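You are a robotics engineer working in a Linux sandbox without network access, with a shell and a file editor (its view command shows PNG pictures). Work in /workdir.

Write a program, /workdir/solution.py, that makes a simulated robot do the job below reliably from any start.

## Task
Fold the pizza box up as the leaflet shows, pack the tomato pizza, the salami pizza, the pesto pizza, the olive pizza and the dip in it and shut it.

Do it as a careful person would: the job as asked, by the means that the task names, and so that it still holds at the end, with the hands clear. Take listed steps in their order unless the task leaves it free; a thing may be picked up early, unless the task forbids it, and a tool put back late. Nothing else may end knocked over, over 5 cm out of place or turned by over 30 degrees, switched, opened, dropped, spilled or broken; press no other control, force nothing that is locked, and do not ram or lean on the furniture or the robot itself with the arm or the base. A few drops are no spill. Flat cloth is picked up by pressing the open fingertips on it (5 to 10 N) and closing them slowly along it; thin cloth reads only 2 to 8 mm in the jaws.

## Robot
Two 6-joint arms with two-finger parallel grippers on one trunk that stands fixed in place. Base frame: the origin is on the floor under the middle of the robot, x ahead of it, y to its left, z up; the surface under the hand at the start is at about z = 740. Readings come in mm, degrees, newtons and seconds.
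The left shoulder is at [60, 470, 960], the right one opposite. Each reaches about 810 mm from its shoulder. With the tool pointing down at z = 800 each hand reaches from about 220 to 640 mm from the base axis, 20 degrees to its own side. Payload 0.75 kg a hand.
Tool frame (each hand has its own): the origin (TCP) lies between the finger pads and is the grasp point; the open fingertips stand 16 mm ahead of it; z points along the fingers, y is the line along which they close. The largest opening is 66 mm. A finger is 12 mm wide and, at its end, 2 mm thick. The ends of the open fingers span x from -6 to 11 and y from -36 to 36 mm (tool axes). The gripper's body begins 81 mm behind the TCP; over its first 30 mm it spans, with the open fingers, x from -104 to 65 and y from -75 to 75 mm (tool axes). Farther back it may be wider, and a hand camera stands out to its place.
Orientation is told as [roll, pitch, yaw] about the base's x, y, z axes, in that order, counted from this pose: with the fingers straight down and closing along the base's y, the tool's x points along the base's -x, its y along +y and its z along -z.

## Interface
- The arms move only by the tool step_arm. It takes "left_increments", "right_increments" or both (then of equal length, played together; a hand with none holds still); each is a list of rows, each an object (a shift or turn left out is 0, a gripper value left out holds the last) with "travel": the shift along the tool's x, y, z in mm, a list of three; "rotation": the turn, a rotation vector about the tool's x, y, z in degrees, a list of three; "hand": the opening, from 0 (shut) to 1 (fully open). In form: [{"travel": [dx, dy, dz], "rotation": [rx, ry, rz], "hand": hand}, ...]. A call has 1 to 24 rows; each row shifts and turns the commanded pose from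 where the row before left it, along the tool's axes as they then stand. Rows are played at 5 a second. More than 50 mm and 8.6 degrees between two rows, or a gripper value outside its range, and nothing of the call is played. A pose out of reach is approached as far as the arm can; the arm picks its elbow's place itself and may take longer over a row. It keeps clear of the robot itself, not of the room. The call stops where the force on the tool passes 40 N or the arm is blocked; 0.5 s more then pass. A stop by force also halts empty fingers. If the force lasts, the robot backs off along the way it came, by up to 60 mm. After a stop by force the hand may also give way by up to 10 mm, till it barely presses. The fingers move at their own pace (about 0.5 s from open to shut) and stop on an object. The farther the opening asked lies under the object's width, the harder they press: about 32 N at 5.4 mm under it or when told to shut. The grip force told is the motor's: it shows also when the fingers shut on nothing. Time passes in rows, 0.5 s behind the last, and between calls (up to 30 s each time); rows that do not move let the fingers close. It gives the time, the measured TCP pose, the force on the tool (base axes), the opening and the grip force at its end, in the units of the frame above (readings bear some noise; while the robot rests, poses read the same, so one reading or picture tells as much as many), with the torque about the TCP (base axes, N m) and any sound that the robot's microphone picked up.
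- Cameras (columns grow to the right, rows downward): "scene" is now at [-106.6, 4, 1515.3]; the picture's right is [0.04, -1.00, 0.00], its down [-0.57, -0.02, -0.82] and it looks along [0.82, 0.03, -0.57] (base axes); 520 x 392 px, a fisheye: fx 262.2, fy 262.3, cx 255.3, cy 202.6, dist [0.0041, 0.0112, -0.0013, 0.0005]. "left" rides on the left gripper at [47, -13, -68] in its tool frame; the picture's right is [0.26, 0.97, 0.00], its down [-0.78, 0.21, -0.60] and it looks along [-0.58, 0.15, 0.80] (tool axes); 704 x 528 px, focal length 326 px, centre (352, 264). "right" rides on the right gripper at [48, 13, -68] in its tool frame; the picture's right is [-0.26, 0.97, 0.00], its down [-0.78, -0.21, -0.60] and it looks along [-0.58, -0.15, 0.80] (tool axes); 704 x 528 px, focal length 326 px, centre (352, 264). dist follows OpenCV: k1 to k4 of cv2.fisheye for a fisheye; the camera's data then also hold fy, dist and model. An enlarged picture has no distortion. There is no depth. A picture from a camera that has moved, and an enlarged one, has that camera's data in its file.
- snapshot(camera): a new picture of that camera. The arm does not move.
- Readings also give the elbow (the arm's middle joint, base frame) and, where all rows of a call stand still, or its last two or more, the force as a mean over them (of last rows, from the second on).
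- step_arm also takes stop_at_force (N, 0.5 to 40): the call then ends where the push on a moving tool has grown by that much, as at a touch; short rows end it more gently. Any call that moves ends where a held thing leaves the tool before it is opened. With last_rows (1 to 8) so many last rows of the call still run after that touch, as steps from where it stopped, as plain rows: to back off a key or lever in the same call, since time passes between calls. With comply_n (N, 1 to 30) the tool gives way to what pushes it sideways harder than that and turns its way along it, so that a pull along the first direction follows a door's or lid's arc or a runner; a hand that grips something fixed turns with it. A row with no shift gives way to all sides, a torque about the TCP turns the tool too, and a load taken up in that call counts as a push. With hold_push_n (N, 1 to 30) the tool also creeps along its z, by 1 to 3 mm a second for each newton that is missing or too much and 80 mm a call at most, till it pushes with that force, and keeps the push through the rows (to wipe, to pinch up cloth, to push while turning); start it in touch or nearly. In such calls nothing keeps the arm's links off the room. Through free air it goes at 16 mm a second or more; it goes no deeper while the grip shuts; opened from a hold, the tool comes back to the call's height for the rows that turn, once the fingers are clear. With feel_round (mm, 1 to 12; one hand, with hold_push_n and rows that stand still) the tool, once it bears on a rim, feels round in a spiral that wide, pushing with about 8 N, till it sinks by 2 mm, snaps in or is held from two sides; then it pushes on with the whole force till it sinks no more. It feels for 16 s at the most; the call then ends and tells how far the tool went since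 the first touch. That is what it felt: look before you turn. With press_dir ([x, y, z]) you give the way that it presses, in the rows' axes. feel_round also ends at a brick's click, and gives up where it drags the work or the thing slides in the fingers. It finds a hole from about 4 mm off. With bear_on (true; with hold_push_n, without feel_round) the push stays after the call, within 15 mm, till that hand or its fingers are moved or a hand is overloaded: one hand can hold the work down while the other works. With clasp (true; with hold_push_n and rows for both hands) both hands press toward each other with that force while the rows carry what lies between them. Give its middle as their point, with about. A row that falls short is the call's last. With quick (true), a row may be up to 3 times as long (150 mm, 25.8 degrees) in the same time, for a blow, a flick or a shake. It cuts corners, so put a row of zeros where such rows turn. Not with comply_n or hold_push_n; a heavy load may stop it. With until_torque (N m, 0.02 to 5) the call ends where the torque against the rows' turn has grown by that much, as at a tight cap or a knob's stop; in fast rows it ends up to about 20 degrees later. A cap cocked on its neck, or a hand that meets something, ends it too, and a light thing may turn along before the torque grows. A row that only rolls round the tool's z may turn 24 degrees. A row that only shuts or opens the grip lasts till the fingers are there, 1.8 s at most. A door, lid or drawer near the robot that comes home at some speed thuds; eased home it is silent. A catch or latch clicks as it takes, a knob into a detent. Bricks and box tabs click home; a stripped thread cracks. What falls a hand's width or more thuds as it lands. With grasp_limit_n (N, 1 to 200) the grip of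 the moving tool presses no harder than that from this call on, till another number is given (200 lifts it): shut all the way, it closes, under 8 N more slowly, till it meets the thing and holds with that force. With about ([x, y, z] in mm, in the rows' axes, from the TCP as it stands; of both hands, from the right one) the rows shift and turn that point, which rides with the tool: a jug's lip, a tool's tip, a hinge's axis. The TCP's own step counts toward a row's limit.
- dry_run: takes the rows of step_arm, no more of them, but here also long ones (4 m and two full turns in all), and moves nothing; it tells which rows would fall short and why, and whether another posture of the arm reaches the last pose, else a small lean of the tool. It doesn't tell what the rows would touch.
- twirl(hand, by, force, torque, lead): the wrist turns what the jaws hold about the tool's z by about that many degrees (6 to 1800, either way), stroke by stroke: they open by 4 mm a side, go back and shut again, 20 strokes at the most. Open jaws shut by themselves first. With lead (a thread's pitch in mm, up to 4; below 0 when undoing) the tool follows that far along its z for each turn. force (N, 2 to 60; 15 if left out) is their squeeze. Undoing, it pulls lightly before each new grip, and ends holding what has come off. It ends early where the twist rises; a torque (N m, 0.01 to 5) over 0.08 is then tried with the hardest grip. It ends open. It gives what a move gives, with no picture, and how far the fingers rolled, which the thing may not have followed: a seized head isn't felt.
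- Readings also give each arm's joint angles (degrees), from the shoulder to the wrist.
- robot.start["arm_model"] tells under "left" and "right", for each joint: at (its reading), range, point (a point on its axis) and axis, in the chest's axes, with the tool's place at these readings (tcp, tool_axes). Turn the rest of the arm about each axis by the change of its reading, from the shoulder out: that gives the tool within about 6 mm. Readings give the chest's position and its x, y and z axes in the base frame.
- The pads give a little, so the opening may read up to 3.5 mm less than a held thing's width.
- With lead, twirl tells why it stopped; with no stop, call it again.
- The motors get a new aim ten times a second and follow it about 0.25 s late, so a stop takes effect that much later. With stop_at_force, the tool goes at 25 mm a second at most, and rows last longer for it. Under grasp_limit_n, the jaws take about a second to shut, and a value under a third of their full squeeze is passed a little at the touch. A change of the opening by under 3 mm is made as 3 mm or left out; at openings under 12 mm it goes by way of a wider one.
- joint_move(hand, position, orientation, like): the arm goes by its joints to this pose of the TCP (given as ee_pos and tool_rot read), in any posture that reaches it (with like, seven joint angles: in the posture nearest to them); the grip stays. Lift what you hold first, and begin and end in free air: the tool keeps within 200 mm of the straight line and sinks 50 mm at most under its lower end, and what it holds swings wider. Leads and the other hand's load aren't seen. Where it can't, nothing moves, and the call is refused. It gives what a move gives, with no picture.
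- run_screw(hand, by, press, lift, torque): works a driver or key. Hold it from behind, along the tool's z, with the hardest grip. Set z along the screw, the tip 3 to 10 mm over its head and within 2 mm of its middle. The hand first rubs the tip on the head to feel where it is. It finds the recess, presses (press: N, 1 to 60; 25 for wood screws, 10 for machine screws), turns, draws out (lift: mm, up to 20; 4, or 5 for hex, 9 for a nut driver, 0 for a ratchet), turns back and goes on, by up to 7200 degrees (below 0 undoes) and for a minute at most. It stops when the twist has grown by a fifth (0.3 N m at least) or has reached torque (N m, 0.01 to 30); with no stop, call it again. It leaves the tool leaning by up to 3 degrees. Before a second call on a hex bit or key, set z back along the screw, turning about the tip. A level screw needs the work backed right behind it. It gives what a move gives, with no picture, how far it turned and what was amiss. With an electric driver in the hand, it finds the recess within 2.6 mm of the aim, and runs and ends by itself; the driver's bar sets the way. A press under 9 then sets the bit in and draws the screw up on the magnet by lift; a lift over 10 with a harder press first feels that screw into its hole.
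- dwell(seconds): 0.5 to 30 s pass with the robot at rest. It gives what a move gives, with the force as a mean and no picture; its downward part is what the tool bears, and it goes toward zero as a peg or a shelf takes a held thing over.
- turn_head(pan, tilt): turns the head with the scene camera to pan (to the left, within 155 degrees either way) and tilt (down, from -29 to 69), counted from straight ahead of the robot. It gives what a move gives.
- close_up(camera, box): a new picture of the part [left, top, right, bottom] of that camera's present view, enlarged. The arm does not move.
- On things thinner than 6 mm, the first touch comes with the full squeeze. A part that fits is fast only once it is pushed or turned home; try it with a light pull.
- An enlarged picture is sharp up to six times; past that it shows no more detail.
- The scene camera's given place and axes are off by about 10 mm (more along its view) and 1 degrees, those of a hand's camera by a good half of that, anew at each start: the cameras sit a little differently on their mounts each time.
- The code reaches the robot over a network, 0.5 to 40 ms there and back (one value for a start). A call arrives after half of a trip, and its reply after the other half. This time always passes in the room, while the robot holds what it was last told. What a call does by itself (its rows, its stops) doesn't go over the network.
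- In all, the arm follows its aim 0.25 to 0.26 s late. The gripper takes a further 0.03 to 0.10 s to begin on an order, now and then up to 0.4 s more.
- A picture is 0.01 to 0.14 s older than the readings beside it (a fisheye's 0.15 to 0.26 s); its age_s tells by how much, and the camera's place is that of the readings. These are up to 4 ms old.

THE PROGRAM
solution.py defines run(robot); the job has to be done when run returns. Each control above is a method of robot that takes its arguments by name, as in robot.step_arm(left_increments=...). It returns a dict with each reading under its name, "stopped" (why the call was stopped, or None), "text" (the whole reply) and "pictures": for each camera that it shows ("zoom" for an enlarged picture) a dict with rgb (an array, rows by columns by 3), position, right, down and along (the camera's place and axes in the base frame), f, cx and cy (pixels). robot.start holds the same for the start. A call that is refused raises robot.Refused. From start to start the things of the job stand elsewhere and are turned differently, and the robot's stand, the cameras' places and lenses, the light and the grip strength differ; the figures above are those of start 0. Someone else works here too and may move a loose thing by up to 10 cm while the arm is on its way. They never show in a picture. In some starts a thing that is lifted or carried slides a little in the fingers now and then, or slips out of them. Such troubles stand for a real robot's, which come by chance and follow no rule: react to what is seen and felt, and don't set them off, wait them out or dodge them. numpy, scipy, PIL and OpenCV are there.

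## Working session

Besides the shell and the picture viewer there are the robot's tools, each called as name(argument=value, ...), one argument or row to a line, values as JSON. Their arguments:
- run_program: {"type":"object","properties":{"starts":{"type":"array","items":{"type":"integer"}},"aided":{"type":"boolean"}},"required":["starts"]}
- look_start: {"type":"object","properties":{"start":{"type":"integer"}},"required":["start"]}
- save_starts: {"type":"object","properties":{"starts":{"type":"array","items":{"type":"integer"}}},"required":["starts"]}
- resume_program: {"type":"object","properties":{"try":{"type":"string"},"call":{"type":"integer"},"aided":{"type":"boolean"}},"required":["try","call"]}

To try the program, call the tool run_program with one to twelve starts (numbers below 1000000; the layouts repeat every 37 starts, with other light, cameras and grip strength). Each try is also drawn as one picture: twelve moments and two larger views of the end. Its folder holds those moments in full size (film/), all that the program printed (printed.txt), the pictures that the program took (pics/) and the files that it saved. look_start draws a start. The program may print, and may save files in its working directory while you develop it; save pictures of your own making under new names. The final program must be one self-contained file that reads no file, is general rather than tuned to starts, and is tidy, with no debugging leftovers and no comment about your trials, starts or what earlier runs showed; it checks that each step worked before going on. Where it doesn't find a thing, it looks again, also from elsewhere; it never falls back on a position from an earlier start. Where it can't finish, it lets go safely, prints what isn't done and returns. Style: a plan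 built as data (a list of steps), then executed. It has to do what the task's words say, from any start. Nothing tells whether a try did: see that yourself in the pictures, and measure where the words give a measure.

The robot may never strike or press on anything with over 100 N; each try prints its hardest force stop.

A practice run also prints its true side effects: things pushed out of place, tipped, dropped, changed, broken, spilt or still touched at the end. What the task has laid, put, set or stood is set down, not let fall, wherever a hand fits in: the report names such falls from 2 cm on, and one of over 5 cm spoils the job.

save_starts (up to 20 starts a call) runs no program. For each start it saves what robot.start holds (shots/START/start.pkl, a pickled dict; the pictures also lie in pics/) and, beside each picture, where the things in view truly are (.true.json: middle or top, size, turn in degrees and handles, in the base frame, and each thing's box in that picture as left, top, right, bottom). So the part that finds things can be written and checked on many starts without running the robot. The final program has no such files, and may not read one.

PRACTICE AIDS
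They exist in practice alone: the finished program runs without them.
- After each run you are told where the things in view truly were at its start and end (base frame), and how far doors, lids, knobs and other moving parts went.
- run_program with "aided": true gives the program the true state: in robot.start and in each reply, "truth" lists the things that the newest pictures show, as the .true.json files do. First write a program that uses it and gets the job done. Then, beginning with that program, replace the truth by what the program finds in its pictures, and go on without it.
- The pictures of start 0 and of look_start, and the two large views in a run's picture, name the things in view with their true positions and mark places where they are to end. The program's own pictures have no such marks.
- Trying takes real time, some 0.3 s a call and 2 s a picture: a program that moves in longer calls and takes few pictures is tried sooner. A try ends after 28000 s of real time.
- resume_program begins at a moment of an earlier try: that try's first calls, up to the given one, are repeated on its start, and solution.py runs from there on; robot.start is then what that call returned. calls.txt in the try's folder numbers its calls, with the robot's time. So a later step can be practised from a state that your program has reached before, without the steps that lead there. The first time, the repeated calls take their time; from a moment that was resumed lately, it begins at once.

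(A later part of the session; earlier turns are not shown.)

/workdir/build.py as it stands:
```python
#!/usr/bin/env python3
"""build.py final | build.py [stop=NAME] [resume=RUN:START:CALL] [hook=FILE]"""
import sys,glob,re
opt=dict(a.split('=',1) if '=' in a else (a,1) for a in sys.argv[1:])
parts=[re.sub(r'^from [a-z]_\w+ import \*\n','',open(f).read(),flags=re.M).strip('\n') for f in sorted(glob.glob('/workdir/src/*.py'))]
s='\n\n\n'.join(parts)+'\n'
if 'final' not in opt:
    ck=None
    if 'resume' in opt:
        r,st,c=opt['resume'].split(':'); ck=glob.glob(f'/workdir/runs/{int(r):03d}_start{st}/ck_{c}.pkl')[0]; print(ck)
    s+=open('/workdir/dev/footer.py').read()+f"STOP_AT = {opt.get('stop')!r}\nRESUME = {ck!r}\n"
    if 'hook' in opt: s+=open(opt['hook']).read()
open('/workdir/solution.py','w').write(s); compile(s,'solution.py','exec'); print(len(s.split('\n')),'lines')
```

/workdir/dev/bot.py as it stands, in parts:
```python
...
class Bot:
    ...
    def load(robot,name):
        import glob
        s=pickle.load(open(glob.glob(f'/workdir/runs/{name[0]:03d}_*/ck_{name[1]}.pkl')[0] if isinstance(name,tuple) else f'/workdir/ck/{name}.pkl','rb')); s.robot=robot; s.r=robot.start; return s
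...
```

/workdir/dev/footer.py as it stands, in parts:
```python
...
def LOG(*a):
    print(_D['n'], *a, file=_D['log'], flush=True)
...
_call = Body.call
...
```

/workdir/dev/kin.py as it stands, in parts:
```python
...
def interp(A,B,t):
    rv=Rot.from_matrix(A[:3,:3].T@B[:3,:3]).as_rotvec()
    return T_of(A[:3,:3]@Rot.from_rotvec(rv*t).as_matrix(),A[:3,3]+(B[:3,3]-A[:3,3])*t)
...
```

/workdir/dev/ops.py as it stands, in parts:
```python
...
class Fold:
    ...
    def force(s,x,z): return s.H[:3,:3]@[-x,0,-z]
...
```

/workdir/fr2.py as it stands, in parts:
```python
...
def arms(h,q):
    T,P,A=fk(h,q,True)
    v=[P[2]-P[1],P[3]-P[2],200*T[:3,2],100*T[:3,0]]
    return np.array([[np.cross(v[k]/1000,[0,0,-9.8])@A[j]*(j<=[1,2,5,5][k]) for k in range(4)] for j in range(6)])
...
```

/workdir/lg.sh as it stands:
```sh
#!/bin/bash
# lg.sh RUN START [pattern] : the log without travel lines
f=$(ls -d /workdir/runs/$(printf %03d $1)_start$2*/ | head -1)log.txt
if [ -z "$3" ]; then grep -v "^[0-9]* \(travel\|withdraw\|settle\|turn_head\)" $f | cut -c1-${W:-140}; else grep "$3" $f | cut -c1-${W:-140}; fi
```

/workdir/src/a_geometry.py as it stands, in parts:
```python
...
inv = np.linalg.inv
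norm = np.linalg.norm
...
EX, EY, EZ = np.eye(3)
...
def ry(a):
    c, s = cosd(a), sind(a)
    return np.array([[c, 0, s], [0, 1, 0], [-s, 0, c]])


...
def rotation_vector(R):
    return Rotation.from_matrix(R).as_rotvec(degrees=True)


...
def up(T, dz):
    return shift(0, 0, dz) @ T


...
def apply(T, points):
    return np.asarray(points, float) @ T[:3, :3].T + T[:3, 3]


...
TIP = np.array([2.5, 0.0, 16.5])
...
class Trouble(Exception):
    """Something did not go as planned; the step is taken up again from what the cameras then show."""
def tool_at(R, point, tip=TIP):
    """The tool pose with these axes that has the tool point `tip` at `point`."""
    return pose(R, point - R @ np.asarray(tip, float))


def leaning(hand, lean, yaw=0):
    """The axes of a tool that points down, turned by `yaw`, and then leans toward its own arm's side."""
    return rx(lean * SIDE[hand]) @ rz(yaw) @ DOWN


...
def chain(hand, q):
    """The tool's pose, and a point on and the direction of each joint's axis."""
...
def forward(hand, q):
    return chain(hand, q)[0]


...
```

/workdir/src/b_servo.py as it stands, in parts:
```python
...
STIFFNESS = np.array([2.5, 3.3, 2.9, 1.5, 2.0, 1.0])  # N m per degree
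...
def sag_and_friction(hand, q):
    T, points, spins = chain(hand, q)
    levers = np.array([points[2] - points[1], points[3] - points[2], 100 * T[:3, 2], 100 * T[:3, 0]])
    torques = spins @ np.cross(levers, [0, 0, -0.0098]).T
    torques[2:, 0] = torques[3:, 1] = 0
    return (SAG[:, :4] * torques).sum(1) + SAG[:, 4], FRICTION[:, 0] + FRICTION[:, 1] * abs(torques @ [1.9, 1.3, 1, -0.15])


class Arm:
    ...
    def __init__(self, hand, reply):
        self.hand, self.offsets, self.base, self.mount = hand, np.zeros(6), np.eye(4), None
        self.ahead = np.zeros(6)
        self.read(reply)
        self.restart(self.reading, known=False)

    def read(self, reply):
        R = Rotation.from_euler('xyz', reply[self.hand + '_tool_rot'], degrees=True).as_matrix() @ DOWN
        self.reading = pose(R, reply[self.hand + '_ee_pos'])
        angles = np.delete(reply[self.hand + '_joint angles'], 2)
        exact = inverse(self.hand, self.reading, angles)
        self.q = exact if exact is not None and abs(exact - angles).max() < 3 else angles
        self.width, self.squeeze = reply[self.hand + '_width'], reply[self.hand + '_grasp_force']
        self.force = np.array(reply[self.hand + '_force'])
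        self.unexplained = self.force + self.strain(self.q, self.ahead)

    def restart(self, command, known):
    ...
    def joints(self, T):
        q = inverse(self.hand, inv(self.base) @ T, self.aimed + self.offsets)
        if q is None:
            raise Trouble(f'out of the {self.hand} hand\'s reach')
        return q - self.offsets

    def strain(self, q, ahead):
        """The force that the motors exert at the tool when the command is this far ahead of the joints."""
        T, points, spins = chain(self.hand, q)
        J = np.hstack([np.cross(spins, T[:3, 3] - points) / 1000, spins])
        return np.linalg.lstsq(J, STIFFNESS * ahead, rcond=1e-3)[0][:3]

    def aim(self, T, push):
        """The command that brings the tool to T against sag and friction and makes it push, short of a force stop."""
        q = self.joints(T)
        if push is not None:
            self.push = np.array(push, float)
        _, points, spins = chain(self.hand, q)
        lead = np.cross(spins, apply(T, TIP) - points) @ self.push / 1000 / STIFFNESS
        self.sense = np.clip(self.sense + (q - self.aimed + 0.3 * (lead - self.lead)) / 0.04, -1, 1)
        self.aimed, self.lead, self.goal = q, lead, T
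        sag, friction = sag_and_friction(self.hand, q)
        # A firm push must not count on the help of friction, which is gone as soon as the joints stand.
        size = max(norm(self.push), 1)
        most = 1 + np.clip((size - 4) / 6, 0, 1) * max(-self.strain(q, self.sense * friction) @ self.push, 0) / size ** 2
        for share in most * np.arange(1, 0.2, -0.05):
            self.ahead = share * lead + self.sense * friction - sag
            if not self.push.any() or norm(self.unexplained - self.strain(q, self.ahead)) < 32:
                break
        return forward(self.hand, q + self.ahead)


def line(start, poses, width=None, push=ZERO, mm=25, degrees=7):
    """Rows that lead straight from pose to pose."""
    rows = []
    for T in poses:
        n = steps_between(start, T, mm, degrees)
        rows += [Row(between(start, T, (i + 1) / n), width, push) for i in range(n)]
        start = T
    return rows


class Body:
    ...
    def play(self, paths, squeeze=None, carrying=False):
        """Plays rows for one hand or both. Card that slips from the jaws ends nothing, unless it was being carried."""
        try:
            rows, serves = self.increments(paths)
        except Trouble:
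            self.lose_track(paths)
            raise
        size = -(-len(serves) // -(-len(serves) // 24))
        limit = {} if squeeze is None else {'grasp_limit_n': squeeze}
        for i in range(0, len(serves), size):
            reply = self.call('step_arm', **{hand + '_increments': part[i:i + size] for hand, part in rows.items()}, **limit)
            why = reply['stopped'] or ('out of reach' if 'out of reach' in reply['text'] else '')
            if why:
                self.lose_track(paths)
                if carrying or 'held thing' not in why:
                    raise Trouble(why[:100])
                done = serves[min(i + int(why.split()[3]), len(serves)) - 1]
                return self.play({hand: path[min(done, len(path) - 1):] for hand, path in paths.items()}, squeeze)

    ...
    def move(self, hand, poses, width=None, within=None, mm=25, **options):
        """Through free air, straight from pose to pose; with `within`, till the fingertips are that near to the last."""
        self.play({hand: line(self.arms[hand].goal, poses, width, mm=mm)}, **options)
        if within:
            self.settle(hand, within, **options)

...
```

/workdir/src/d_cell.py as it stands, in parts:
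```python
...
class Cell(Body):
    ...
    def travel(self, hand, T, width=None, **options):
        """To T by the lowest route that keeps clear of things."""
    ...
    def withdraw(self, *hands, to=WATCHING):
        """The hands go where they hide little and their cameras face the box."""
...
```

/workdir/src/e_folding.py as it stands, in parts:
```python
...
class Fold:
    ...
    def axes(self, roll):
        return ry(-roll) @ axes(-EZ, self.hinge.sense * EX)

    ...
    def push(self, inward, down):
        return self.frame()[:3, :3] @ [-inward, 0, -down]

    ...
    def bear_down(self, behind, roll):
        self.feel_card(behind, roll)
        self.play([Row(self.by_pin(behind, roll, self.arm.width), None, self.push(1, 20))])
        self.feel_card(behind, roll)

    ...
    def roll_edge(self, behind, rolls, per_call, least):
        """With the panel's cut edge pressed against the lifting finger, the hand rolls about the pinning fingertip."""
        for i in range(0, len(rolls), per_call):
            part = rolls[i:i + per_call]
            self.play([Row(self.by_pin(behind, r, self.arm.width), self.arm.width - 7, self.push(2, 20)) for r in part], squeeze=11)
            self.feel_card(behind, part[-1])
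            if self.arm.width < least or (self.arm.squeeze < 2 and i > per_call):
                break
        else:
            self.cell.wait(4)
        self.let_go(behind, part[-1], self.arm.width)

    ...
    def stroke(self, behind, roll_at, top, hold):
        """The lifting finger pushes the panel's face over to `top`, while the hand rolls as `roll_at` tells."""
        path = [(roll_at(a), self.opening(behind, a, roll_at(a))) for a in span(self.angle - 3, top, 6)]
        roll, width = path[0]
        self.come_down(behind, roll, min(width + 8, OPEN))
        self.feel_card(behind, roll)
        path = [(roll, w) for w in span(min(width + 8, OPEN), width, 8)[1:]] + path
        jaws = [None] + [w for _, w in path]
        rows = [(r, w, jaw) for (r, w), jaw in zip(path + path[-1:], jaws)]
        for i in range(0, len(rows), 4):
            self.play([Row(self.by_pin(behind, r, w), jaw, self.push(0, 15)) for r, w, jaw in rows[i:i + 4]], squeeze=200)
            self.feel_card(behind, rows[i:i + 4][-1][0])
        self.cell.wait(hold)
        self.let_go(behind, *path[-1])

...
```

```bash
cd /workdir; python3 - <<'E'
import re
s=open('src/b_servo.py').read()
s=s.replace("""        self.ahead = np.zeros(6)
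        self.read(reply)""","""        self.read(reply)""")
s=s.replace("""        self.unexplained = self.force + self.strain(self.q, self.ahead)
""","")
a=s.index("    def strain(self"); b=s.index("    def aim(self")
s=s[:a]+s[b:]
s=s.replace("against sag and friction and makes it push, short of a force stop.","against sag and friction and makes it push.")
a=s.index("        # A firm push must"); b=s.index("def line(")
s=s[:a]+"""        # On something hard, friction takes from the push only while the joints move: meet it half way.
        share = np.interp(norm(self.push), [3, 8], [1, 0.5])
        return forward(self.hand, q + lead + share * self.sense * friction - sag)


"""+s[b:]
open('src/b_servo.py','w').write(s)
s=open('src/e_folding.py').read()
s=s.replace("self.push(1, 20)","self.push(1, 24)").replace("self.push(2, 20)","self.push(2, 24)").replace("self.push(0, 15)","self.push(0, 18)")
open('src/e_folding.py','w').write(s)
E
grep -n "ahead\|strain" src/*.py; ./build.py resume=74:5:104 stop="square the far"
```

```text
/workdir/runs/074_start5/ck_104.pkl
1726 lines
```

resume_program(
  try="074_start5",
  call=104,
  aided=true,
)

```text
start 5: the program ran to its end; ended at 522 s after 305 calls; force stops 0; side effects: none; picture: runs/076_start5/film.png
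truly, at the start (base frame, mm): pizza box middle [291.0, -103.0, 741.0], turned -3.0 degrees; tomato pizza middle [563.0, 164.0, 759.0], turned -88.0 degrees; pizza box inside top [291.0, -102.0, 743.0], turned -3.0 degrees; salami pizza middle [560.0, 66.0, 759.0], turned -93.0 degrees; pesto pizza middle [558.0, -32.0, 759.0], turned -89.0 degrees; olive pizza middle [556.0, -130.0, 759.0], turned -94.0 degrees; dip middle [553.0, -221.0, 763.0], turned -91.0 degrees; pizza box lid middle [304.0, 124.0, 741.0], turned to 0.0 degrees (shut 90.0, open 0.0); pizza box right lid wing middle [405.0, 122.0, 741.0], turned to 0.0 degrees (shut 90.0, open 0.0); pizza box back wall middle [298.0, 13.0, 741.0], turned to -0.0 degrees (shut 90.0, open 0.0); pizza box right back ear middle [409.0, 6.0, 741.0], turned to 0.0 degrees (shut 90.0, open 0.0); pizza box front wall middle [284.0, -220.0, 741.0], turned to -0.0 degrees (shut 90.0, open 0.0); pizza box lid flap middle [310.0, 231.0, 741.0], turned to 0.0 degrees (shut 90.0, open 0.0); pizza box right side middle [403.0, -110.0, 741.0], turned to 0.0 degrees (shut 90.0, open 0.0); pizza box wall top middle [283.0, -248.0, 741.0], turned to -0.0 degrees (shut 90.0, open 0.0); pizza box right front ear middle [396.0, -227.0, 741.0], turned to -0.0 degrees (shut 90.0, open 0.0)
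truly, at the end (base frame, mm): pizza box middle [380.0, -32.0, 742.0], turned 6.0 degrees; tomato pizza middle [563.0, 164.0, 759.0], turned -88.0 degrees; pizza box inside top [380.0, -30.0, 743.0], turned 6.0 degrees; salami pizza middle [560.0, 66.0, 759.0], turned -93.0 degrees; pesto pizza middle [558.0, -32.0, 759.0], turned -89.0 degrees; olive pizza middle [556.0, -130.0, 759.0], turned -94.0 degrees; dip middle [553.0, -221.0, 763.0], turned -91.0 degrees; pizza box inner wall middle [398.0, -204.0, 742.0], turned to -0.0 degrees (shut 90.0, open 0.0); pizza box left front ear middle [283.0, -160.0, 751.0], turned to 0.8 degrees (shut 90.0, open 0.0); pizza box wall top middle [395.0, -176.0, 742.0], turned to -0.0 degrees (shut 90.0, open 0.0); battery barrel middle [298.0, -497.0, 783.0], turned -90.0 degrees; microphone handle middle [418.0, -507.0, 792.0], turned -90.0 degrees; pizza box front wall middle [392.0, -148.0, 742.0], turned to 0.1 degrees (shut 90.0, open 0.0); pizza box lid flap middle [346.0, 302.0, 742.0], turned to 0.2 degrees (shut 90.0, open 0.0); pizza box right front ear middle [490.0, -138.0, 764.0], turned to -0.0 degrees (shut 90.0, open 0.0); cell holder middle [298.0, -537.0, 753.0], turned -90.0 degrees
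truly, parts that move: pizza box lid turns from 90 (shut) to 0 (open) degrees: 0 at the start, 0 to 0 on the way, 0 at the end; pizza box right lid wing turns from 90 (shut) to 0 (open) degrees: 0 at the start, 0 to 0.3 on the way, 0.3 at the end; pizza box back wall turns from 90 (shut) to 0 (open) degrees: -0 at the start, -0 to 0.1 on the way, -0 at the end; pizza box right back ear turns from 90 (shut) to 0 (open) degrees: 0 at the start, 0 to 0 on the way, 0 at the end; pizza box front wall turns from 90 (shut) to 0 (open) degrees: -0 at the start, -0 to 0.6 on the way, 0.1 at the end; pizza box lid flap turns from 90 (shut) to 0 (open) degrees: 0 at the start, 0 to 0.2 on the way, 0.2 at the end; pizza box right side turns from 90 (shut) to 0 (open) degrees: 0 at the start, 0 to 109.2 on the way, 61.7 at the end; pizza box wall top turns from 90 (shut) to 0 (open) degrees: -0 at the start, -0 to -0 on the way, -0 at the end
raise the near side: out of reach
raise the near side: out of reach
raise the near side: out of reach
raise the near side: out of reach
raise the near side: out of reach
raise the near side: out of reach
raise the near side: out of reach
raise the near side: out of reach
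calls 409 first not done: raise the near side
```

```bash
cd /workdir; ./lg.sh 76 5 | sed -n 1,110p
```

```text
104 ==== ATTEMPT raise the far side box337,-58,742,-3,0
107 LOOK [336.6 -58.6 740. ] -3.6 d[-0.4 -0.6] -0.6 m505/0 rms0.34
108 pry r:e[-3.8 -2.2 -3.4] F[-2. -2.  2.] w66.0 g0.1  
111 pry r:e[-1.7 -0.5 -0.5] F[ 1. -1. 16.] w59.5 g0.0 box334,-57,742,-3,0 
112 bear_down r:e[-0.7 -0.7 -1. ] F[ 9.  8. 32.] w60.3 g0.3 box334,-57,741,-3,0 
113 roll_edge r:e[-1.7 -0.6  0.2] F[12.  7. 25.] w59.8 g9.0 fs=2 box334,-58,741,-3,0 
114 roll_edge r:e[-2.2 -1.3 -0.4] F[10.  8. 24.] w59.3 g9.0 fs=9 box333,-58,741,-4,0 
115 roll_edge r:e[-2.3 -1.7 -0.1] F[11.  8. 25.] w58.8 g9.4 fs=16 
116 roll_edge r:e[-2.6 -1.5 -0.2] F[ 8.  9. 24.] w58.2 g9.0 fs=24 
117 roll_edge r:e[-2.7 -1.7 -0.1] F[10.  8. 24.] w57.5 g8.7 fs=31 
118 roll_edge r:e[-2.9 -1.8 -0.3] F[ 8.  6. 24.] w56.7 g9.0 fs=38 
119 roll_edge r:e[-2.4 -2.3 -0.5] F[ 9.  6. 20.] w54.1 g7.8 fs=44 box332,-58,742,-4,0 
120 roll_edge r:e[-0.6 -2.9 -0.7] F[ 8.  5. 23.] w52.0 g7.4 fs=45 box331,-58,741,-4,0 
121 roll_edge fs=41 box328,-59,741,-5,0 
122 let_go r:e[-2.7 -2.7 -0.1] F[-3. -5.  9.] w65.5 g0.1 fs=20 box325,-56,741,-5,0 
123 let_go r:e[-3.2 -1.2  1.6] F[ 1.  1. -2.] w65.8 g0.1 box325,-56,742,-5,0 
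128 LOOK [324.9 -56.6 740. ] -5.5 d[-0.1 -0.6] -0.5 m1073/0 rms0.33 fs=20.4(20)
128 ==== RESULT 104 raise the far side fs=20(20)  t44
128 ==== ATTEMPT raise the far side fs=20 box325,-56,742,-5,0
131 LOOK [325.1 -56.9 740. ] -5.5 d[ 0.1 -0.9] -0.5 m454/0 rms0.39
132 come_down r:e[-2.1 -0.3 -0.7] F[0. 0. 1.] w61.9 g0.1  
134 come_down r:e[-1.   0.1 -0.9] F[ 2.  1. 13.] w61.6 g0.2 box325,-56,741,-5,0 
135 bear_down r:e[-1.5  0.1 -0.4] F[11.  6. 32.] w60.6 g0.1  
136 lift_edge r:e[-0.8 -0.6 -0.1] F[11. 10. 22.] w56.7 g0.0 box324,-57,741,-5,0 
137 roll_edge r:e[-3.1 -0.4 -0.4] F[10.  9. 24.] w53.6 g11.6 fs=29 
138 roll_edge r:e[-3.1 -1.5 -0.4] F[10.  6. 24.] w51.2 g9.3 fs=42 box323,-57,741,-5,0 
139 roll_edge r:e[-2.4 -1.8 -0.5] F[ 9.  8. 21.] w49.1 g7.9 fs=55 
140 roll_edge r:e[-1.1 -2.4 -0.9] F[ 8.  6. 22.] w46.0 g8.2 fs=66 
141 roll_edge r:e[ 0.9 -3.9 -1.1] F[10.  3. 25.] w43.4 g9.4 fs=70 box320,-58,741,-6,0 
142 roll_edge  
143 let_go r:e[-2.9 -2.3 -0.2] F[-1. -2.  6.] w65.5 g0.2 fs=37 box316,-56,741,-5,0 
144 let_go r:e[-1.7 -1.2  3.7] F[ 3.  4. -1.] w66.0 g0.0 box316,-56,742,-5,0 
149 LOOK [315.6 -56.5 740. ] -6.0 d[-0.4 -0.5] -1.0 m1003/0 rms0.35 fs=36.4(37)
149 ==== RESULT 128 raise the far side fs=36(37)  t82
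149 ==== ATTEMPT raise the far side fs=37 box316,-56,742,-5,0
152 LOOK [315.8 -56.9 740. ] -6.0 d[-0.2 -0.9] -1.0 m411/0 rms0.30
153 come_down r:e[-2.7  0.1  0.8] F[1. 1. 0.] w56.9 g0.1  
157 come_down r:e[-1.8 -2.8 -1. ] F[ 2.  2. 12.] w56.9 g0.0 box316,-56,741,-5,0 
158 stroke r:e[-1.7 -2.5 -0.3] F[ 6.  5. 17.] w48.9 g0.1 fs=40 
159 stroke r:e[-1.6 -2.8 -0.1] F[ 5.  6. 16.] w46.0 g1.3 fs=62 box316,-57,741,-5,0 
160 stroke r:e[-1.1 -2.7  0.1] F[ 4.  3. 19.] w41.9 g0.4 fs=83 
161 stroke r:e[ 1.9 -5.4  2.1] F[ 0. -2.  7.] w34.3 g0.1 fs=99 stopped in row 4 (right hand): the held thing left the tool; the commanded po
162 stroke r:e[ 1.6 -5.1  1.9] F[ 3. -3. 18.] w34.3 g0.0  
163 stroke r:e[ 1.4 -5.7 -0.4] F[ 3. -2. 16.] w25.5 g0.1 fs=109 
164 stroke box315,-56,741,-5,0 
165 let_go r:e[-3.1  1.3  0.1] F[-3. -3.  1.] w66.0 g0.0 fs=62 box311,-50,742,-5,0 
166 let_go r:e[ 2.9  4.9 10.8] F[ 2.  4. -1.] w66.0 g0.1  
173 LOOK [310.8 -50.1 740. ] -5.4 d[-0.2 -0.1] -0.4 m785/0 rms0.42 fs=61.2(62)
173 ==== RESULT 149 raise the far side fs=61(62) ok t121
173 ==== ATTEMPT raise the near side fs=62 box311,-50,742,-5,0
176 LOOK [310.9 -50.3 740. ] -5.3 d[-0.1 -0.3] -0.3 m188/0 rms0.31
177 drag l:e[ 1.2  4.6 -2.5] F[ 1. -2.  1.] w0.0 g24.6 r:e[-1.7  0.1 -0.9] F[1. 1. 1.] w0.0 g21.8  
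184 drag l:e[ 1.7  1.7 -0.3] F[ 2.  1. 18.] w0.0 g23.8 r:e[-1.4  0.1 -0.3] F[ 1.  2. 10.] w0.0 g22.1 box311,-50,741,-5,0 
185 drag l:e[-0.5  3.2 -0.2] F[-6. -0. 13.] w0.0 g25.1 r:e[-5.4 -1.3 -0.4] F[-10.  -5.  16.] w0.0 g22.1 box354,-36,741,1,0 
186 drag l:e[ 1.3  2.9 -0.1] F[-6.  3.  8.] w0.0 g24.6 r:e[ 8.4 -6.3  0.6] F[-2. -2.  1.] w0.0 g21.8 box357,-36,742,1,0 
187 drag l:e[ 2.2  1.6 -2.2] F[-0. -0. -2.] w0.0 g24.5 r:e[1.1 0.2 2. ] F[-1. -1. -2.] w0.0 g22.5 box357,-35,742,1,0 
194 LOOK [356.9 -36.  740. ] 0.9 d[-0.1 -1. ] -0.1 m1103/0 rms0.39
197 LOOK [357.1 -36.2 740. ] 0.9 d[ 0.1 -1.2] -0.1 m286/0 rms0.27
198 drag l:e[ 1.8  0.3 -0.4] F[ 1. -0.  2.] w0.0 g23.5 r:e[-0.1 -0.8 -0.6] F[0. 2. 1.] w0.0 g22.2  
202 drag l:e[-0.1  1.3 -0.2] F[ 3. -3. 12.] w0.0 g22.8 r:e[-0.6 -0.9 -0.5] F[ 2.  1. 13.] w0.0 g22.5 box357,-35,741,1,0 
203 drag l:e[ 0.3  1.8 -0.2] F[ 0. -6. 16.] w0.0 g22.7 r:e[-6.2 -0.2 -0.4] F[-10.  -4.  14.] w0.0 g22.6 box359,-34,741,2,0 
204 drag l:e[ 0.2  1.8 -0.1] F[-2. -3. 14.] w0.0 g23.3 r:e[10.8 -8.4 -0.1] F[-3. -3.  1.] w0.0 g21.7 box360,-34,742,2,0 
205 drag l:e[ 1.3  1.3 -0.2] F[-2.  1. -2.] w0.0 g22.5 r:e[ 0.  -1.   1.4] F[-0.  0. -2.] w0.0 g22.0  
212 LOOK [359.7 -34.3 740. ] 1.5 d[-0.3 -0.3] -0.5 m1114/0 rms0.36
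215 LOOK [359.7 -34.4 740. ] 1.5 d[-0.3 -0.4] -0.5 m312/0 rms0.28
216 drag l:e[ 0.2  1.8 -1.9] F[0. 0. 0.] w0.0 g24.1 r:e[-0.9 -0.9 -0.2] F[ 0. -0.  1.] w0.0 g22.4  
219 drag l:e[-0.4  1.1  0. ] F[ 0. -2. 17.] w0.0 g23.9 r:e[-1.  -0.3 -0.3] F[ 3.  2. 13.] w0.0 g21.8 box360,-33,741,2,0 
220 drag l:e[ 0.2  2.3 -0.1] F[-2.  6. 15.] w0.0 g24.7 r:e[-8.   0.2 -0.5] F[-9. -2. 14.] w0.0 g21.9  
221 drag l:e[-0.3  1.3  0.1] F[ 1.  6. 11.] w0.0 g24.0 r:e[ 8.9 -8.7  0. ] F[-4. -2.  2.] w0.0 g21.9 box362,-34,742,3,0 
222 drag l:e[ 0.7  1.2 -3.8] F[-1. -0. -2.] w0.0 g24.5 r:e[-1.5 -0.7  0.2] F[-0. -1. -2.] w0.0 g21.9 box362,-35,742,3,0 
229 LOOK [362.1 -35.3 740. ] 2.3 d[ 0.1 -0.3] -0.7 m1145/0 rms0.35
232 LOOK [362.3 -35.6 740. ] 2.3 d[ 0.3 -0.6] -0.7 m556/0 rms0.27
233 pry r:e[-2.3 -2.2  1.6] F[-1. -1.  1.] w66.0 g0.0  
237 pry r:e[-1.8 -0.2  7.2] F[ 0. -1.  1.] w66.0 g0.1  
238 recover r:e[1.3 3.7 3. ] F[ 0. -1. -3.] w66.0 g0.2  
245 LOOK [362.  -35.5 740. ] 2.3 d[ 0.  -0.5] -0.7 m1143/0 rms0.36 ns=0.9(0)
245 ==== RESULT 173 raise the near side ns=1(0)  t209
245 ==== ATTEMPT raise the near side fs=62 box362,-35,742,3,0
248 LOOK [362.  -35.5 740. ] 2.3 d[ 0.  -0.5] -0.7 m328/0 rms0.30
249 drag l:e[ 1.3  1.7 -0.4] F[ 2. -1.  2.] w0.0 g22.9 r:e[-1.5 -1.7 -0.4] F[ 1. -0.  1.] w0.0 g23.3  
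256 drag l:e[ 1.5  1.5 -0.1] F[ 0. -0. 16.] w0.0 g22.9 r:e[ 0.  -0.4 -0.4] F[ 5.  3. 14.] w0.0 g23.2 box362,-35,741,3,0 
257 drag l:e[ 2.   1.7 -0.1] F[ 9. -4. 15.] w0.0 g23.4 r:e[-8.9 -1.1 -0.3] F[-8. -2. 12.] w0.0 g23.3  
258 drag l:e[1.5 1.7 0.1] F[ 9. -2. 17.] w0.0 g23.5 r:e[10.5 -8.7  1.9] F[-2. -2.  0.] w0.0 g22.9 box362,-35,742,3,0 
259 drag l:e[ 0.3  3.2 -0.4] F[-0.  0. -2.] w0.0 g22.3 r:e[-0.7 -0.8  1.4] F[-0.  0. -1.] w0.0 g23.4 box362,-34,742,3,0 
266 LOOK [361.7 -35.  740. ] 2.5 d[-0.3 -1. ] -0.5 m1139/0 rms0.35
269 LOOK [361.8 -35.1 740. ] 2.5 d[-0.2 -1.1] -0.5 m320/0 rms0.30
270 drag l:e[-1.9  2.6 -0.5] F[ 1. -0.  2.] w0.0 g24.5 r:e[-1.1  2.5 -1.2] F[1. 1. 1.] w0.0 g24.1  
275 drag l:e[-0.2  1.4 -0.1] F[-1.  2. 19.] w0.0 g24.5 r:e[-0.3  1.2 -0.6] F[ 4.  5. 10.] w0.0 g23.6 box362,-34,741,3,0 
276 drag l:e[0.3 1.8 0.1] F[-4.  4. 11.] w0.0 g23.8 r:e[-6.8  0.5 -0.6] F[-11.  -4.  19.] w0.0 g24.2 box364,-34,741,3,0 
277 drag l:e[ 1.6  0.7 -0.1] F[-3.  2.  9.] w0.0 g24.0 r:e[10.3 -5.6 -0.1] F[-4. -3.  2.] w0.0 g24.5 box368,-35,742,4,0 
278 drag l:e[ 1.  -0.5  0.2] F[-1.  0. -3.] w0.0 g24.1 r:e[ 1.4 -0.6  1.8] F[ 0. -1. -1.] w0.0 g24.3  
285 LOOK [368.4 -35.8 740. ] 3.9 d[ 0.4 -0.8] -0.1 m1130/0 rms0.37
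288 LOOK [368.6 -36.  740. ] 3.9 d[ 0.6 -1. ] -0.1 m559/0 rms0.39
289 pry r:e[ 0.2 -0.9  1. ] F[0. 1. 2.] w65.5 g0.1  
290 pry r:e[-2.  -1.2  7.1] F[1. 1. 1.] w65.5 g0.2  
291 recover r:e[0.6 2.1 2.3] F[ 0. -1. -2.] w65.5 g0.0  
298 LOOK [368.3 -35.9 740. ] 3.9 d[ 0.3 -0.9] -0.1 m1127/0 rms0.33 ns=0.0(0)
298 ==== RESULT 245 raise the near side ns=0(0)  t266
298 ==== ATTEMPT raise the near side fs=62 box368,-35,742,4,0
301 LOOK [368.5 -35.9 740. ] 3.9 d[ 0.5 -0.9] -0.1 m561/0 rms0.32
302 pry r:e[ 0.3 -1.2  1.3] F[1. 0. 2.] w65.5 g0.1  
305 pry r:e[-1.9  1.1  4.8] F[ 0. -0.  1.] w65.5 g0.2  
306 recover r:e[0.2 2.9 3.6] F[-0. -1. -2.] w65.5 g0.0  
313 LOOK [368.4 -36.  740. ] 3.8 d[ 0.4 -1. ] -0.2 m1129/0 rms0.35 ns=0.0(0)
313 ==== RESULT 298 raise the near side ns=0(0)  t280
313 ==== ATTEMPT raise the near side fs=62 box368,-35,742,4,0
316 LOOK [368.6 -36.  740. ] 3.9 d[ 0.6 -1. ] -0.1 m572/0 rms0.31
317 pry r:e[0.1 0.5 2.1] F[0. 0. 1.] w65.5 g0.1  
321 pry r:e[-2.3  0.3  7.3] F[-0.  0.  1.] w65.5 g0.0  
322 recover r:e[-0.2  1.9  2.2] F[-0. -1. -1.] w65.5 g0.0  
```

```bash
cd /workdir; sed -n '158,163p;235,238p' runs/076_start5/calls.txt | cut -c1-600; grep -h -o "held thing left.*" runs/*/printed.txt runs/*/calls.txt | sort | uniq -c | sort -rn | head -5 | cut -c1-400; grep -h "out of reach" runs/*/printed.txt | cut -c1-300 | sort | uniq -c | sort -rn | head
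```

```text
158 231.7 s step_arm
159 233.5 s step_arm
160 235.3 s step_arm
161 237.0 s step_arm
162 238.5 s step_arm
163 239.4 s step_arm
235 336.6 s step_arm
236 337.4 s step_arm
237 338.3 s step_arm
238 340.4 s step_arm
      5 held thing left the tool; the commanded pose is now the
      3 held thing left the tool; the commanded pose is now th
      2 held thing left the tool; the commanded pose is now the measured one
      8 raise the near side: out of reach
      3     if q is None: raise ValueError(f'{h} out of reach {T[:3,3]}')
      2 raise the far side: out of reach
      1 ValueError: right out of reach [483.5 -79.5 803.7]
      1 ValueError: right out of reach [367.5 -61.2 805.2]
      1 ValueError: right out of reach [328.2 -65.7 807.3]
      1   # 8 ["right hand out of reach, approached as far as the arm can: row 1 (row 1: the arm would meet the robot's body; short by 21.0 mm and 5.0 degrees)"]
      1   # 7 ["right hand out of reach, approached as far as the arm can: row 1 (row 1: the arm would meet the robot's body; short by 26.0 mm and 2.0 degrees)"]
      1   # 6 ["right hand out of reach, approached as far as the arm can: row 1 (row 1: the arm would meet the robot's body; short by 20.0 mm and 1.0 degrees)"]
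      1   # 58 ["right hand out of reach, approached as far as the arm can: row 1 (row 1: the arm would meet the robot's body; short by 18.0 mm and 2.0 degrees)"]
```

```bash
cd /workdir; python3 - <<'E'
s=open('src/b_servo.py').read()
s=s.replace("""why = reply['stopped'] or ('out of reach' if 'out of reach' in reply['text'] else '')""","""why = reply['stopped'] or ' '.join(text for text in reply['text'].split('\\n') if 'out of reach' in text)""")
s=s.replace("raise Trouble(why[:100])","raise Trouble(why)")
open('src/b_servo.py','w').write(s)
E
cat > hook_id.py <<'E'
def HOOK(cell):
    np.set_printoptions(precision=2,suppress=True,linewidth=220); rng=np.random.default_rng(0); data=[]
    for h,R,p in (('right',axes(-EZ,-EX),[70,-30,3]),('right',ry(35)@axes(-EZ,-EX),[0,-130,3]),('left',leaning('left',22),[0,50,3]),('left',leaning('left',0),[0,300,3])):
        a=cell.arms[h]; T=tool_at(R,apply(cell.box.frame,p))
        cell.travel(h,up(T,60),0); cell.move(h,[up(T,2)],mm=12); q0=a.q.copy(); sag,fr=sag_and_friction(h,q0)
        _,P,A=chain(h,q0); Jv=np.cross(A,apply(T,TIP)-P)/1000; qd=a.joints(T)
        def raw(qs,keep=True):
            rows=[]
            for q in qs:
                B=forward(h,q); s=inv(a.command)@B; a.command=B; rows.append({'travel':s[:3,3].tolist(),'rotation':rotation_vector(s[:3,:3]).tolist()})
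            r=_call(cell,'step_arm',**{h+'_increments':rows})
            if r['stopped'] or 'out of reach' in r['text']: LOG(r['text'][-300:]); raise Trouble('x')
            if keep: data.append((h,qs[-1],a.q.copy(),a.force.copy(),np.array(r[h+'_wrist_torque']),a.offsets,a.base))
        c=lambda F:qd-sag+Jv@np.array(F,float)/STIFFNESS
        raw([c([0,0,-f]) for f in (4,8,12,16)],False)
        for i in range(26):
            f=rng.uniform(14,27); q=c([*rng.uniform(-0.2,0.2,2)*f,-f])+rng.uniform(-0.3,0.3,6)
            raw([q]*4)
        raw([c([0,0,-f]) for f in (16,12,8,4,0,-4,-8)],False)
        cell.move(h,[up(T,60)]); cell.withdraw(h)
    _pk.dump(data,open('id.pkl','wb'))
    raise Trouble('done')
E
./build.py resume=74:5:104 hook=hook_id.py
```

```text
/workdir/runs/074_start5/ck_104.pkl
1748 lines
```

resume_program(
  try="074_start5",
  call=104,
  aided=true,
)

```text
start 5: the program ran to its end; ended at 185 s after 14 calls; force stops 1, the hardest at 40 N; side effects: none; picture: runs/077_start5/film.png
truly, at the start (base frame, mm): pizza box middle [291.0, -103.0, 741.0], turned -3.0 degrees; tomato pizza middle [563.0, 164.0, 759.0], turned -88.0 degrees; pizza box inside top [291.0, -102.0, 743.0], turned -3.0 degrees; salami pizza middle [560.0, 66.0, 759.0], turned -93.0 degrees; pesto pizza middle [558.0, -32.0, 759.0], turned -89.0 degrees; olive pizza middle [556.0, -130.0, 759.0], turned -94.0 degrees; dip middle [553.0, -221.0, 763.0], turned -91.0 degrees; pizza box lid middle [304.0, 124.0, 741.0], turned to 0.0 degrees (shut 90.0, open 0.0); pizza box right lid wing middle [405.0, 122.0, 741.0], turned to 0.0 degrees (shut 90.0, open 0.0); pizza box back wall middle [298.0, 13.0, 741.0], turned to -0.0 degrees (shut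 90.0, open 0.0); pizza box right back ear middle [409.0, 6.0, 741.0], turned to 0.0 degrees (shut 90.0, open 0.0); pizza box front wall middle [284.0, -220.0, 741.0], turned to -0.0 degrees (shut 90.0, open 0.0); pizza box lid flap middle [310.0, 231.0, 741.0], turned to 0.0 degrees (shut 90.0, open 0.0); pizza box right side middle [403.0, -110.0, 741.0], turned to 0.0 degrees (shut 90.0, open 0.0); pizza box wall top middle [283.0, -248.0, 741.0], turned to -0.0 degrees (shut 90.0, open 0.0); pizza box right front ear middle [396.0, -227.0, 741.0], turned to -0.0 degrees (shut 90.0, open 0.0)
truly, at the end (base frame, mm): pizza box middle [337.0, -60.0, 742.0], turned -3.0 degrees; tomato pizza middle [563.0, 164.0, 759.0], turned -88.0 degrees; pizza box inside top [337.0, -59.0, 743.0], turned -3.0 degrees; salami pizza middle [560.0, 66.0, 759.0], turned -93.0 degrees; pesto pizza middle [558.0, -32.0, 759.0], turned -89.0 degrees; olive pizza middle [556.0, -130.0, 759.0], turned -94.0 degrees; dip middle [553.0, -221.0, 763.0], turned -91.0 degrees; pizza box right side middle [448.0, -66.0, 742.0], turned to 0.3 degrees (shut 90.0, open 0.0); pizza box right front ear middle [442.0, -184.0, 742.0], turned to 0.0 degrees (shut 90.0, open 0.0); pizza box front wall middle [330.0, -177.0, 742.0], turned to 0.1 degrees (shut 90.0, open 0.0); pizza box wall top middle [329.0, -205.0, 742.0], turned to 0.0 degrees (shut 90.0, open 0.0); pizza box right back ear middle [454.0, 50.0, 742.0], turned to 0.0 degrees (shut 90.0, open 0.0); pizza box back wall middle [343.0, 56.0, 741.0], turned to -0.0 degrees (shut 90.0, open 0.0); pizza box inner wall middle [327.0, -233.0, 742.0], turned to 0.0 degrees (shut 90.0, open 0.0); serving board middle [566.0, -26.0, 745.0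], turned -91.0 degrees; pizza box left side middle [225.0, -54.0, 742.0], turned to 0.0 degrees (shut 90.0, open 0.0)
truly, parts that move: pizza box lid turns from 90 (shut) to 0 (open) degrees: 0 at the start, 0 to 0 on the way, 0 at the end; pizza box right lid wing turns from 90 (shut) to 0 (open) degrees: 0 at the start, 0 to 0 on the way, 0 at the end; pizza box back wall turns from 90 (shut) to 0 (open) degrees: -0 at the start, -0 to -0 on the way, -0 at the end; pizza box right back ear turns from 90 (shut) to 0 (open) degrees: 0 at the start, 0 to 0 on the way, 0 at the end; pizza box front wall turns from 90 (shut) to 0 (open) degrees: -0 at the start, -0 to 0.1 on the way, 0.1 at the end; pizza box lid flap turns from 90 (shut) to 0 (open) degrees: 0 at the start, 0 to 0.2 on the way, 0.2 at the end; pizza box right side turns from 90 (shut) to 0 (open) degrees: 0 at the start, 0 to 0.3 on the way, 0.3 at the end; pizza box wall top turns from 90 (shut) to 0 (open) degrees: -0 at the start, -0 to -0 on the way, 0 at the end
raise the far side: x
calls 106 first not done: raise the far side
```

```bash
cd /workdir; cat runs/077_start5/log.txt | cut -c1-400; tail -12 runs/077_start5/calls.txt
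```

```text
105 travel r:e[-4.1  -2.15  0.29] F[-3. -4.  1.] w0.0 g22.2  
106 HOOK r:e[-2.64 -0.07 -1.77] F[ 0. -0.  0.] w0.0 g21.9  
106 .2, 960.0]
chest axes: [[1.0, 0.0, 0.0], [0.0, 1.0, 0.0], [0.0, 0.0, 1.0]]
head pan, tilt: [0.0, 50.0]
stops so far: 1, the hardest at 40 N
stopped in row 4 (right hand): the force on the tool passed its limit at 40 N (the readings are from after the stop); the commanded pose is now the measured one
106 END box337,-58,742,-3,0
107 170.2 s step_arm
108 171.5 s step_arm
109 172.8 s step_arm
110 174.1 s step_arm
111 175.4 s step_arm
112 176.7 s step_arm
113 178.0 s step_arm
114 179.3 s step_arm
115 180.7 s step_arm
116 182.0 s step_arm
117 183.3 s step_arm
118 184.5 s step_arm
```

```bash
cd /workdir; python3 - <<'E'
s=open('hook_id.py').read()
s=s.replace("""        for i in range(26):
            f=rng.uniform(14,27); q=c([*rng.uniform(-0.2,0.2,2)*f,-f])+rng.uniform(-0.3,0.3,6)
            raw([q]*4)
        raw([c([0,0,-f]) for f in (16,12,8,4,0,-4,-8)],False)""","""        last=c([0,0,-16])
        for i in range(24):
            f=rng.uniform(11,23); q=c([*rng.uniform(-0.2,0.2,2)*f,-f])+rng.uniform(-0.2,0.2,6)
            raw(list(np.linspace(last,q,5)[1:])+[q]*3); last=q
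        raw(list(np.linspace(last,c([0,0,8]),8)[1:]),False); _pk.dump(data,open('id.pkl','wb'))""")
open('hook_id.py','w').write(s)
E
./build.py resume=74:5:104 hook=hook_id.py
```

```text
/workdir/runs/074_start5/ck_104.pkl
1749 lines
```

resume_program(
  try="074_start5",
  call=104,
  aided=false,
)

```text
start 5: the program ran to its end; ended at 402 s after 124 calls; force stops 0; side effects: none; picture: runs/078_start5/film.png
truly, at the start (base frame, mm): pizza box middle [291.0, -103.0, 741.0], turned -3.0 degrees; tomato pizza middle [563.0, 164.0, 759.0], turned -88.0 degrees; pizza box inside top [291.0, -102.0, 743.0], turned -3.0 degrees; salami pizza middle [560.0, 66.0, 759.0], turned -93.0 degrees; pesto pizza middle [558.0, -32.0, 759.0], turned -89.0 degrees; olive pizza middle [556.0, -130.0, 759.0], turned -94.0 degrees; dip middle [553.0, -221.0, 763.0], turned -91.0 degrees; pizza box lid middle [304.0, 124.0, 741.0], turned to 0.0 degrees (shut 90.0, open 0.0); pizza box right lid wing middle [405.0, 122.0, 741.0], turned to 0.0 degrees (shut 90.0, open 0.0); pizza box back wall middle [298.0, 13.0, 741.0], turned to -0.0 degrees (shut 90.0, open 0.0); pizza box right back ear middle [409.0, 6.0, 741.0], turned to 0.0 degrees (shut 90.0, open 0.0); pizza box front wall middle [284.0, -220.0, 741.0], turned to -0.0 degrees (shut 90.0, open 0.0); pizza box lid flap middle [310.0, 231.0, 741.0], turned to 0.0 degrees (shut 90.0, open 0.0); pizza box right side middle [403.0, -110.0, 741.0], turned to 0.0 degrees (shut 90.0, open 0.0); pizza box wall top middle [283.0, -248.0, 741.0], turned to -0.0 degrees (shut 90.0, open 0.0); pizza box right front ear middle [396.0, -227.0, 741.0], turned to -0.0 degrees (shut 90.0, open 0.0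)
truly, at the end (base frame, mm): pizza box middle [335.0, -58.0, 742.0], turned -3.0 degrees; tomato pizza middle [563.0, 164.0, 759.0], turned -88.0 degrees; pizza box inside top [335.0, -56.0, 743.0], turned -3.0 degrees; salami pizza middle [560.0, 66.0, 759.0], turned -93.0 degrees; pesto pizza middle [558.0, -32.0, 759.0], turned -89.0 degrees; olive pizza middle [556.0, -130.0, 759.0], turned -94.0 degrees; dip middle [553.0, -221.0, 763.0], turned -91.0 degrees; pizza box inner wall middle [326.0, -231.0, 742.0], turned to -0.0 degrees (shut 90.0, open 0.0); pizza box wall top middle [327.0, -203.0, 742.0], turned to 0.3 degrees (shut 90.0, open 0.0); pizza box front wall middle [329.0, -175.0, 741.0], turned to 0.0 degrees (shut 90.0, open 0.0); battery barrel middle [298.0, -497.0, 783.0], turned -90.0 degrees; microphone handle middle [418.0, -507.0, 792.0], turned -90.0 degrees; pizza box right front ear middle [440.0, -181.0, 742.0], turned to -0.0 degrees (shut 90.0, open 0.0); pizza box left front ear middle [217.0, -170.0, 742.0], turned to 0.0 degrees (shut 90.0, open 0.0); pizza box lid flap middle [351.0, 277.0, 742.0], turned to 0.2 degrees (shut 90.0, open 0.0); cell holder middle [298.0, -537.0, 753.0], turned -90.0 degrees
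truly, parts that move: pizza box lid turns from 90 (shut) to 0 (open) degrees: 0 at the start, 0 to 0 on the way, 0 at the end; pizza box right lid wing turns from 90 (shut) to 0 (open) degrees: 0 at the start, 0 to 0.1 on the way, 0.1 at the end; pizza box back wall turns from 90 (shut) to 0 (open) degrees: -0 at the start, -0 to -0 on the way, -0 at the end; pizza box right back ear turns from 90 (shut) to 0 (open) degrees: 0 at the start, 0 to 0 on the way, 0 at the end; pizza box front wall turns from 90 (shut) to 0 (open) degrees: -0 at the start, -0 to 0.1 on the way, 0 at the end; pizza box lid flap turns from 90 (shut) to 0 (open) degrees: 0 at the start, 0 to 0.2 on the way, 0.2 at the end; pizza box right side turns from 90 (shut) to 0 (open) degrees: 0 at the start, 0 to 0.3 on the way, 0.3 at the end; pizza box wall top turns from 90 (shut) to 0 (open) degrees: -0 at the start, -0 to 0.3 on the way, 0.3 at the end
raise the far side: done
calls 124 first not done: raise the far side
```

```bash
cd /workdir; cat > t15.py <<'E'
import sys,pickle; sys.path.insert(0,'src')
from b_servo import *
np.set_printoptions(precision=2,suppress=True,linewidth=200)
D=pickle.load(open('runs/078_start5/id.pkl','rb'))
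for g in range(4):
    d=D[24*g:24*g+24]; X=[];Y=[];Fs=[];M=[];E=[]
    for h,c,q,F,tq,off,base in d:
        T,P,A=chain(h,q+off); tip=apply(T,TIP); Jv=np.cross(A,tip-P)/1000
        sag,fr=sag_and_friction(h,q)
        X.append(c+sag-q); Y.append(-Jv@F); Fs.append(F); M.append(tq-np.cross((tip-T[:3,3])/1000,F)); E.append(np.r_[tip,q])
    X,Y,Fs,M,E=map(np.array,(X,Y,Fs,M,E))
    print(g,h,'q',q,'tipsd',E[:,:3].std(0),'Mtip mean',M.mean(0),'sd',M.std(0))
    for j in range(6):
        k=np.polyfit(X[:,j],Y[:,j],1); print('  j',j+1,'slope %.2f icpt %.2f  res %.2f'%(*k,(Y[:,j]-np.polyval(k,X[:,j])).std()),'x mean/sd %.2f %.2f'%(X[:,j].mean(),X[:,j].std()),'tau mean/sd %.2f %.2f'%(Y[:,j].mean(),Y[:,j].std()),'ratio %.2f'%(Y[:,j].mean()/X[:,j].mean()))
    print('  Fmean',Fs.mean(0))
E
python3 t15.py
```

```text
0 right q [ 49.04  46.13  76.99  -1.28  55.68 -44.35] tipsd [0.29 0.24 0.12] Mtip mean [ 0.    0.04 -0.01] sd [0.07 0.05 0.04]
  j 1 slope 2.39 icpt 0.04  res 0.38 x mean/sd -0.19 0.40 tau mean/sd -0.41 1.03 ratio 2.17
  j 2 slope 4.67 icpt -4.20  res 1.07 x mean/sd 3.31 0.69 tau mean/sd 11.26 3.38 ratio 3.40
  j 3 slope 5.91 icpt 2.27  res 1.04 x mean/sd 0.56 0.45 tau mean/sd 5.56 2.87 ratio 9.96
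  j 4 slope 1.08 icpt -0.06  res 0.14 x mean/sd -0.11 0.33 tau mean/sd -0.18 0.38 ratio 1.60
  j 5 slope 2.39 icpt -0.78  res 0.40 x mean/sd 0.31 0.42 tau mean/sd -0.03 1.07 ratio -0.09
  j 6 slope 0.02 icpt -0.00  res 0.01 x mean/sd 0.08 0.14 tau mean/sd -0.00 0.01 ratio -0.03
  Fmean [-0.29  0.9  22.18]
1 right q [ 37.29  46.64  85.51  18.57  76.67 -65.6 ] tipsd [0.06 0.07 0.12] Mtip mean [-0.   -0.04 -0.  ] sd [0.07 0.08 0.07]
  j 1 slope 2.07 icpt -0.04  res 0.37 x mean/sd -0.13 0.29 tau mean/sd -0.31 0.71 ratio 2.36
  j 2 slope 3.80 icpt -1.39  res 1.24 x mean/sd 2.20 0.46 tau mean/sd 6.97 2.15 ratio 3.16
  j 3 slope 5.91 icpt -0.13  res 1.07 x mean/sd 0.30 0.27 tau mean/sd 1.65 1.90 ratio 5.48
  j 4 slope 1.71 icpt 0.26  res 0.27 x mean/sd -0.78 0.28 tau mean/sd -1.07 0.56 ratio 1.38
  j 5 slope 2.45 icpt -0.40  res 0.39 x mean/sd -0.86 0.34 tau mean/sd -2.52 0.93 ratio 2.92
  j 6 slope 0.00 icpt -0.03  res 0.01 x mean/sd 0.08 0.18 tau mean/sd -0.03 0.01 ratio -0.40
  Fmean [-1.53 -0.46 19.35]
2 left q [52.36 44.04 85.38 26.79 36.39 37.41] tipsd [0.28 0.28 0.19] Mtip mean [ 0.02 -0.03 -0.01] sd [0.09 0.09 0.08]
  j 1 slope 3.02 icpt 0.02  res 0.43 x mean/sd 0.07 0.41 tau mean/sd 0.24 1.30 ratio 3.29
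  j 2 slope 5.43 icpt -6.61  res 1.07 x mean/sd 3.30 0.58 tau mean/sd 11.32 3.34 ratio 3.43
  j 3 slope 6.70 icpt 0.05  res 1.18 x mean/sd 0.97 0.36 tau mean/sd 6.57 2.71 ratio 6.75
  j 4 slope 0.90 icpt -0.11  res 0.17 x mean/sd -0.73 0.35 tau mean/sd -0.77 0.36 ratio 1.05
  j 5 slope 2.52 icpt 0.12  res 0.46 x mean/sd 0.47 0.35 tau mean/sd 1.31 1.00 ratio 2.77
  j 6 slope -0.02 icpt -0.02  res 0.01 x mean/sd 0.06 0.23 tau mean/sd -0.02 0.01 ratio -0.33
  Fmean [ 1.14 -1.07 20.  ]
3 left q [ 35.45  27.39 115.54   4.18  38.97  37.38] tipsd [0.69 0.95 0.08] Mtip mean [ 0.03  0.03 -0.02] sd [0.06 0.08 0.03]
  j 1 slope 2.19 icpt -0.01  res 0.33 x mean/sd -0.03 0.17 tau mean/sd -0.07 0.50 ratio 2.54
  j 2 slope 4.32 icpt -2.05  res 0.77 x mean/sd 1.96 0.49 tau mean/sd 6.42 2.27 ratio 3.28
  j 3 slope 5.54 icpt 0.26  res 0.88 x mean/sd 0.70 0.33 tau mean/sd 4.12 2.05 ratio 5.92
  j 4 slope 0.63 icpt -0.05  res 0.15 x mean/sd 0.03 0.16 tau mean/sd -0.03 0.18 ratio -1.32
  j 5 slope 2.36 icpt 0.50  res 0.43 x mean/sd 0.04 0.25 tau mean/sd 0.59 0.73 ratio 15.24
  j 6 slope -0.01 icpt -0.01  res 0.01 x mean/sd -0.11 0.17 tau mean/sd -0.00 0.01 ratio 0.04
  Fmean [ 2.11 -1.85 15.62]
```

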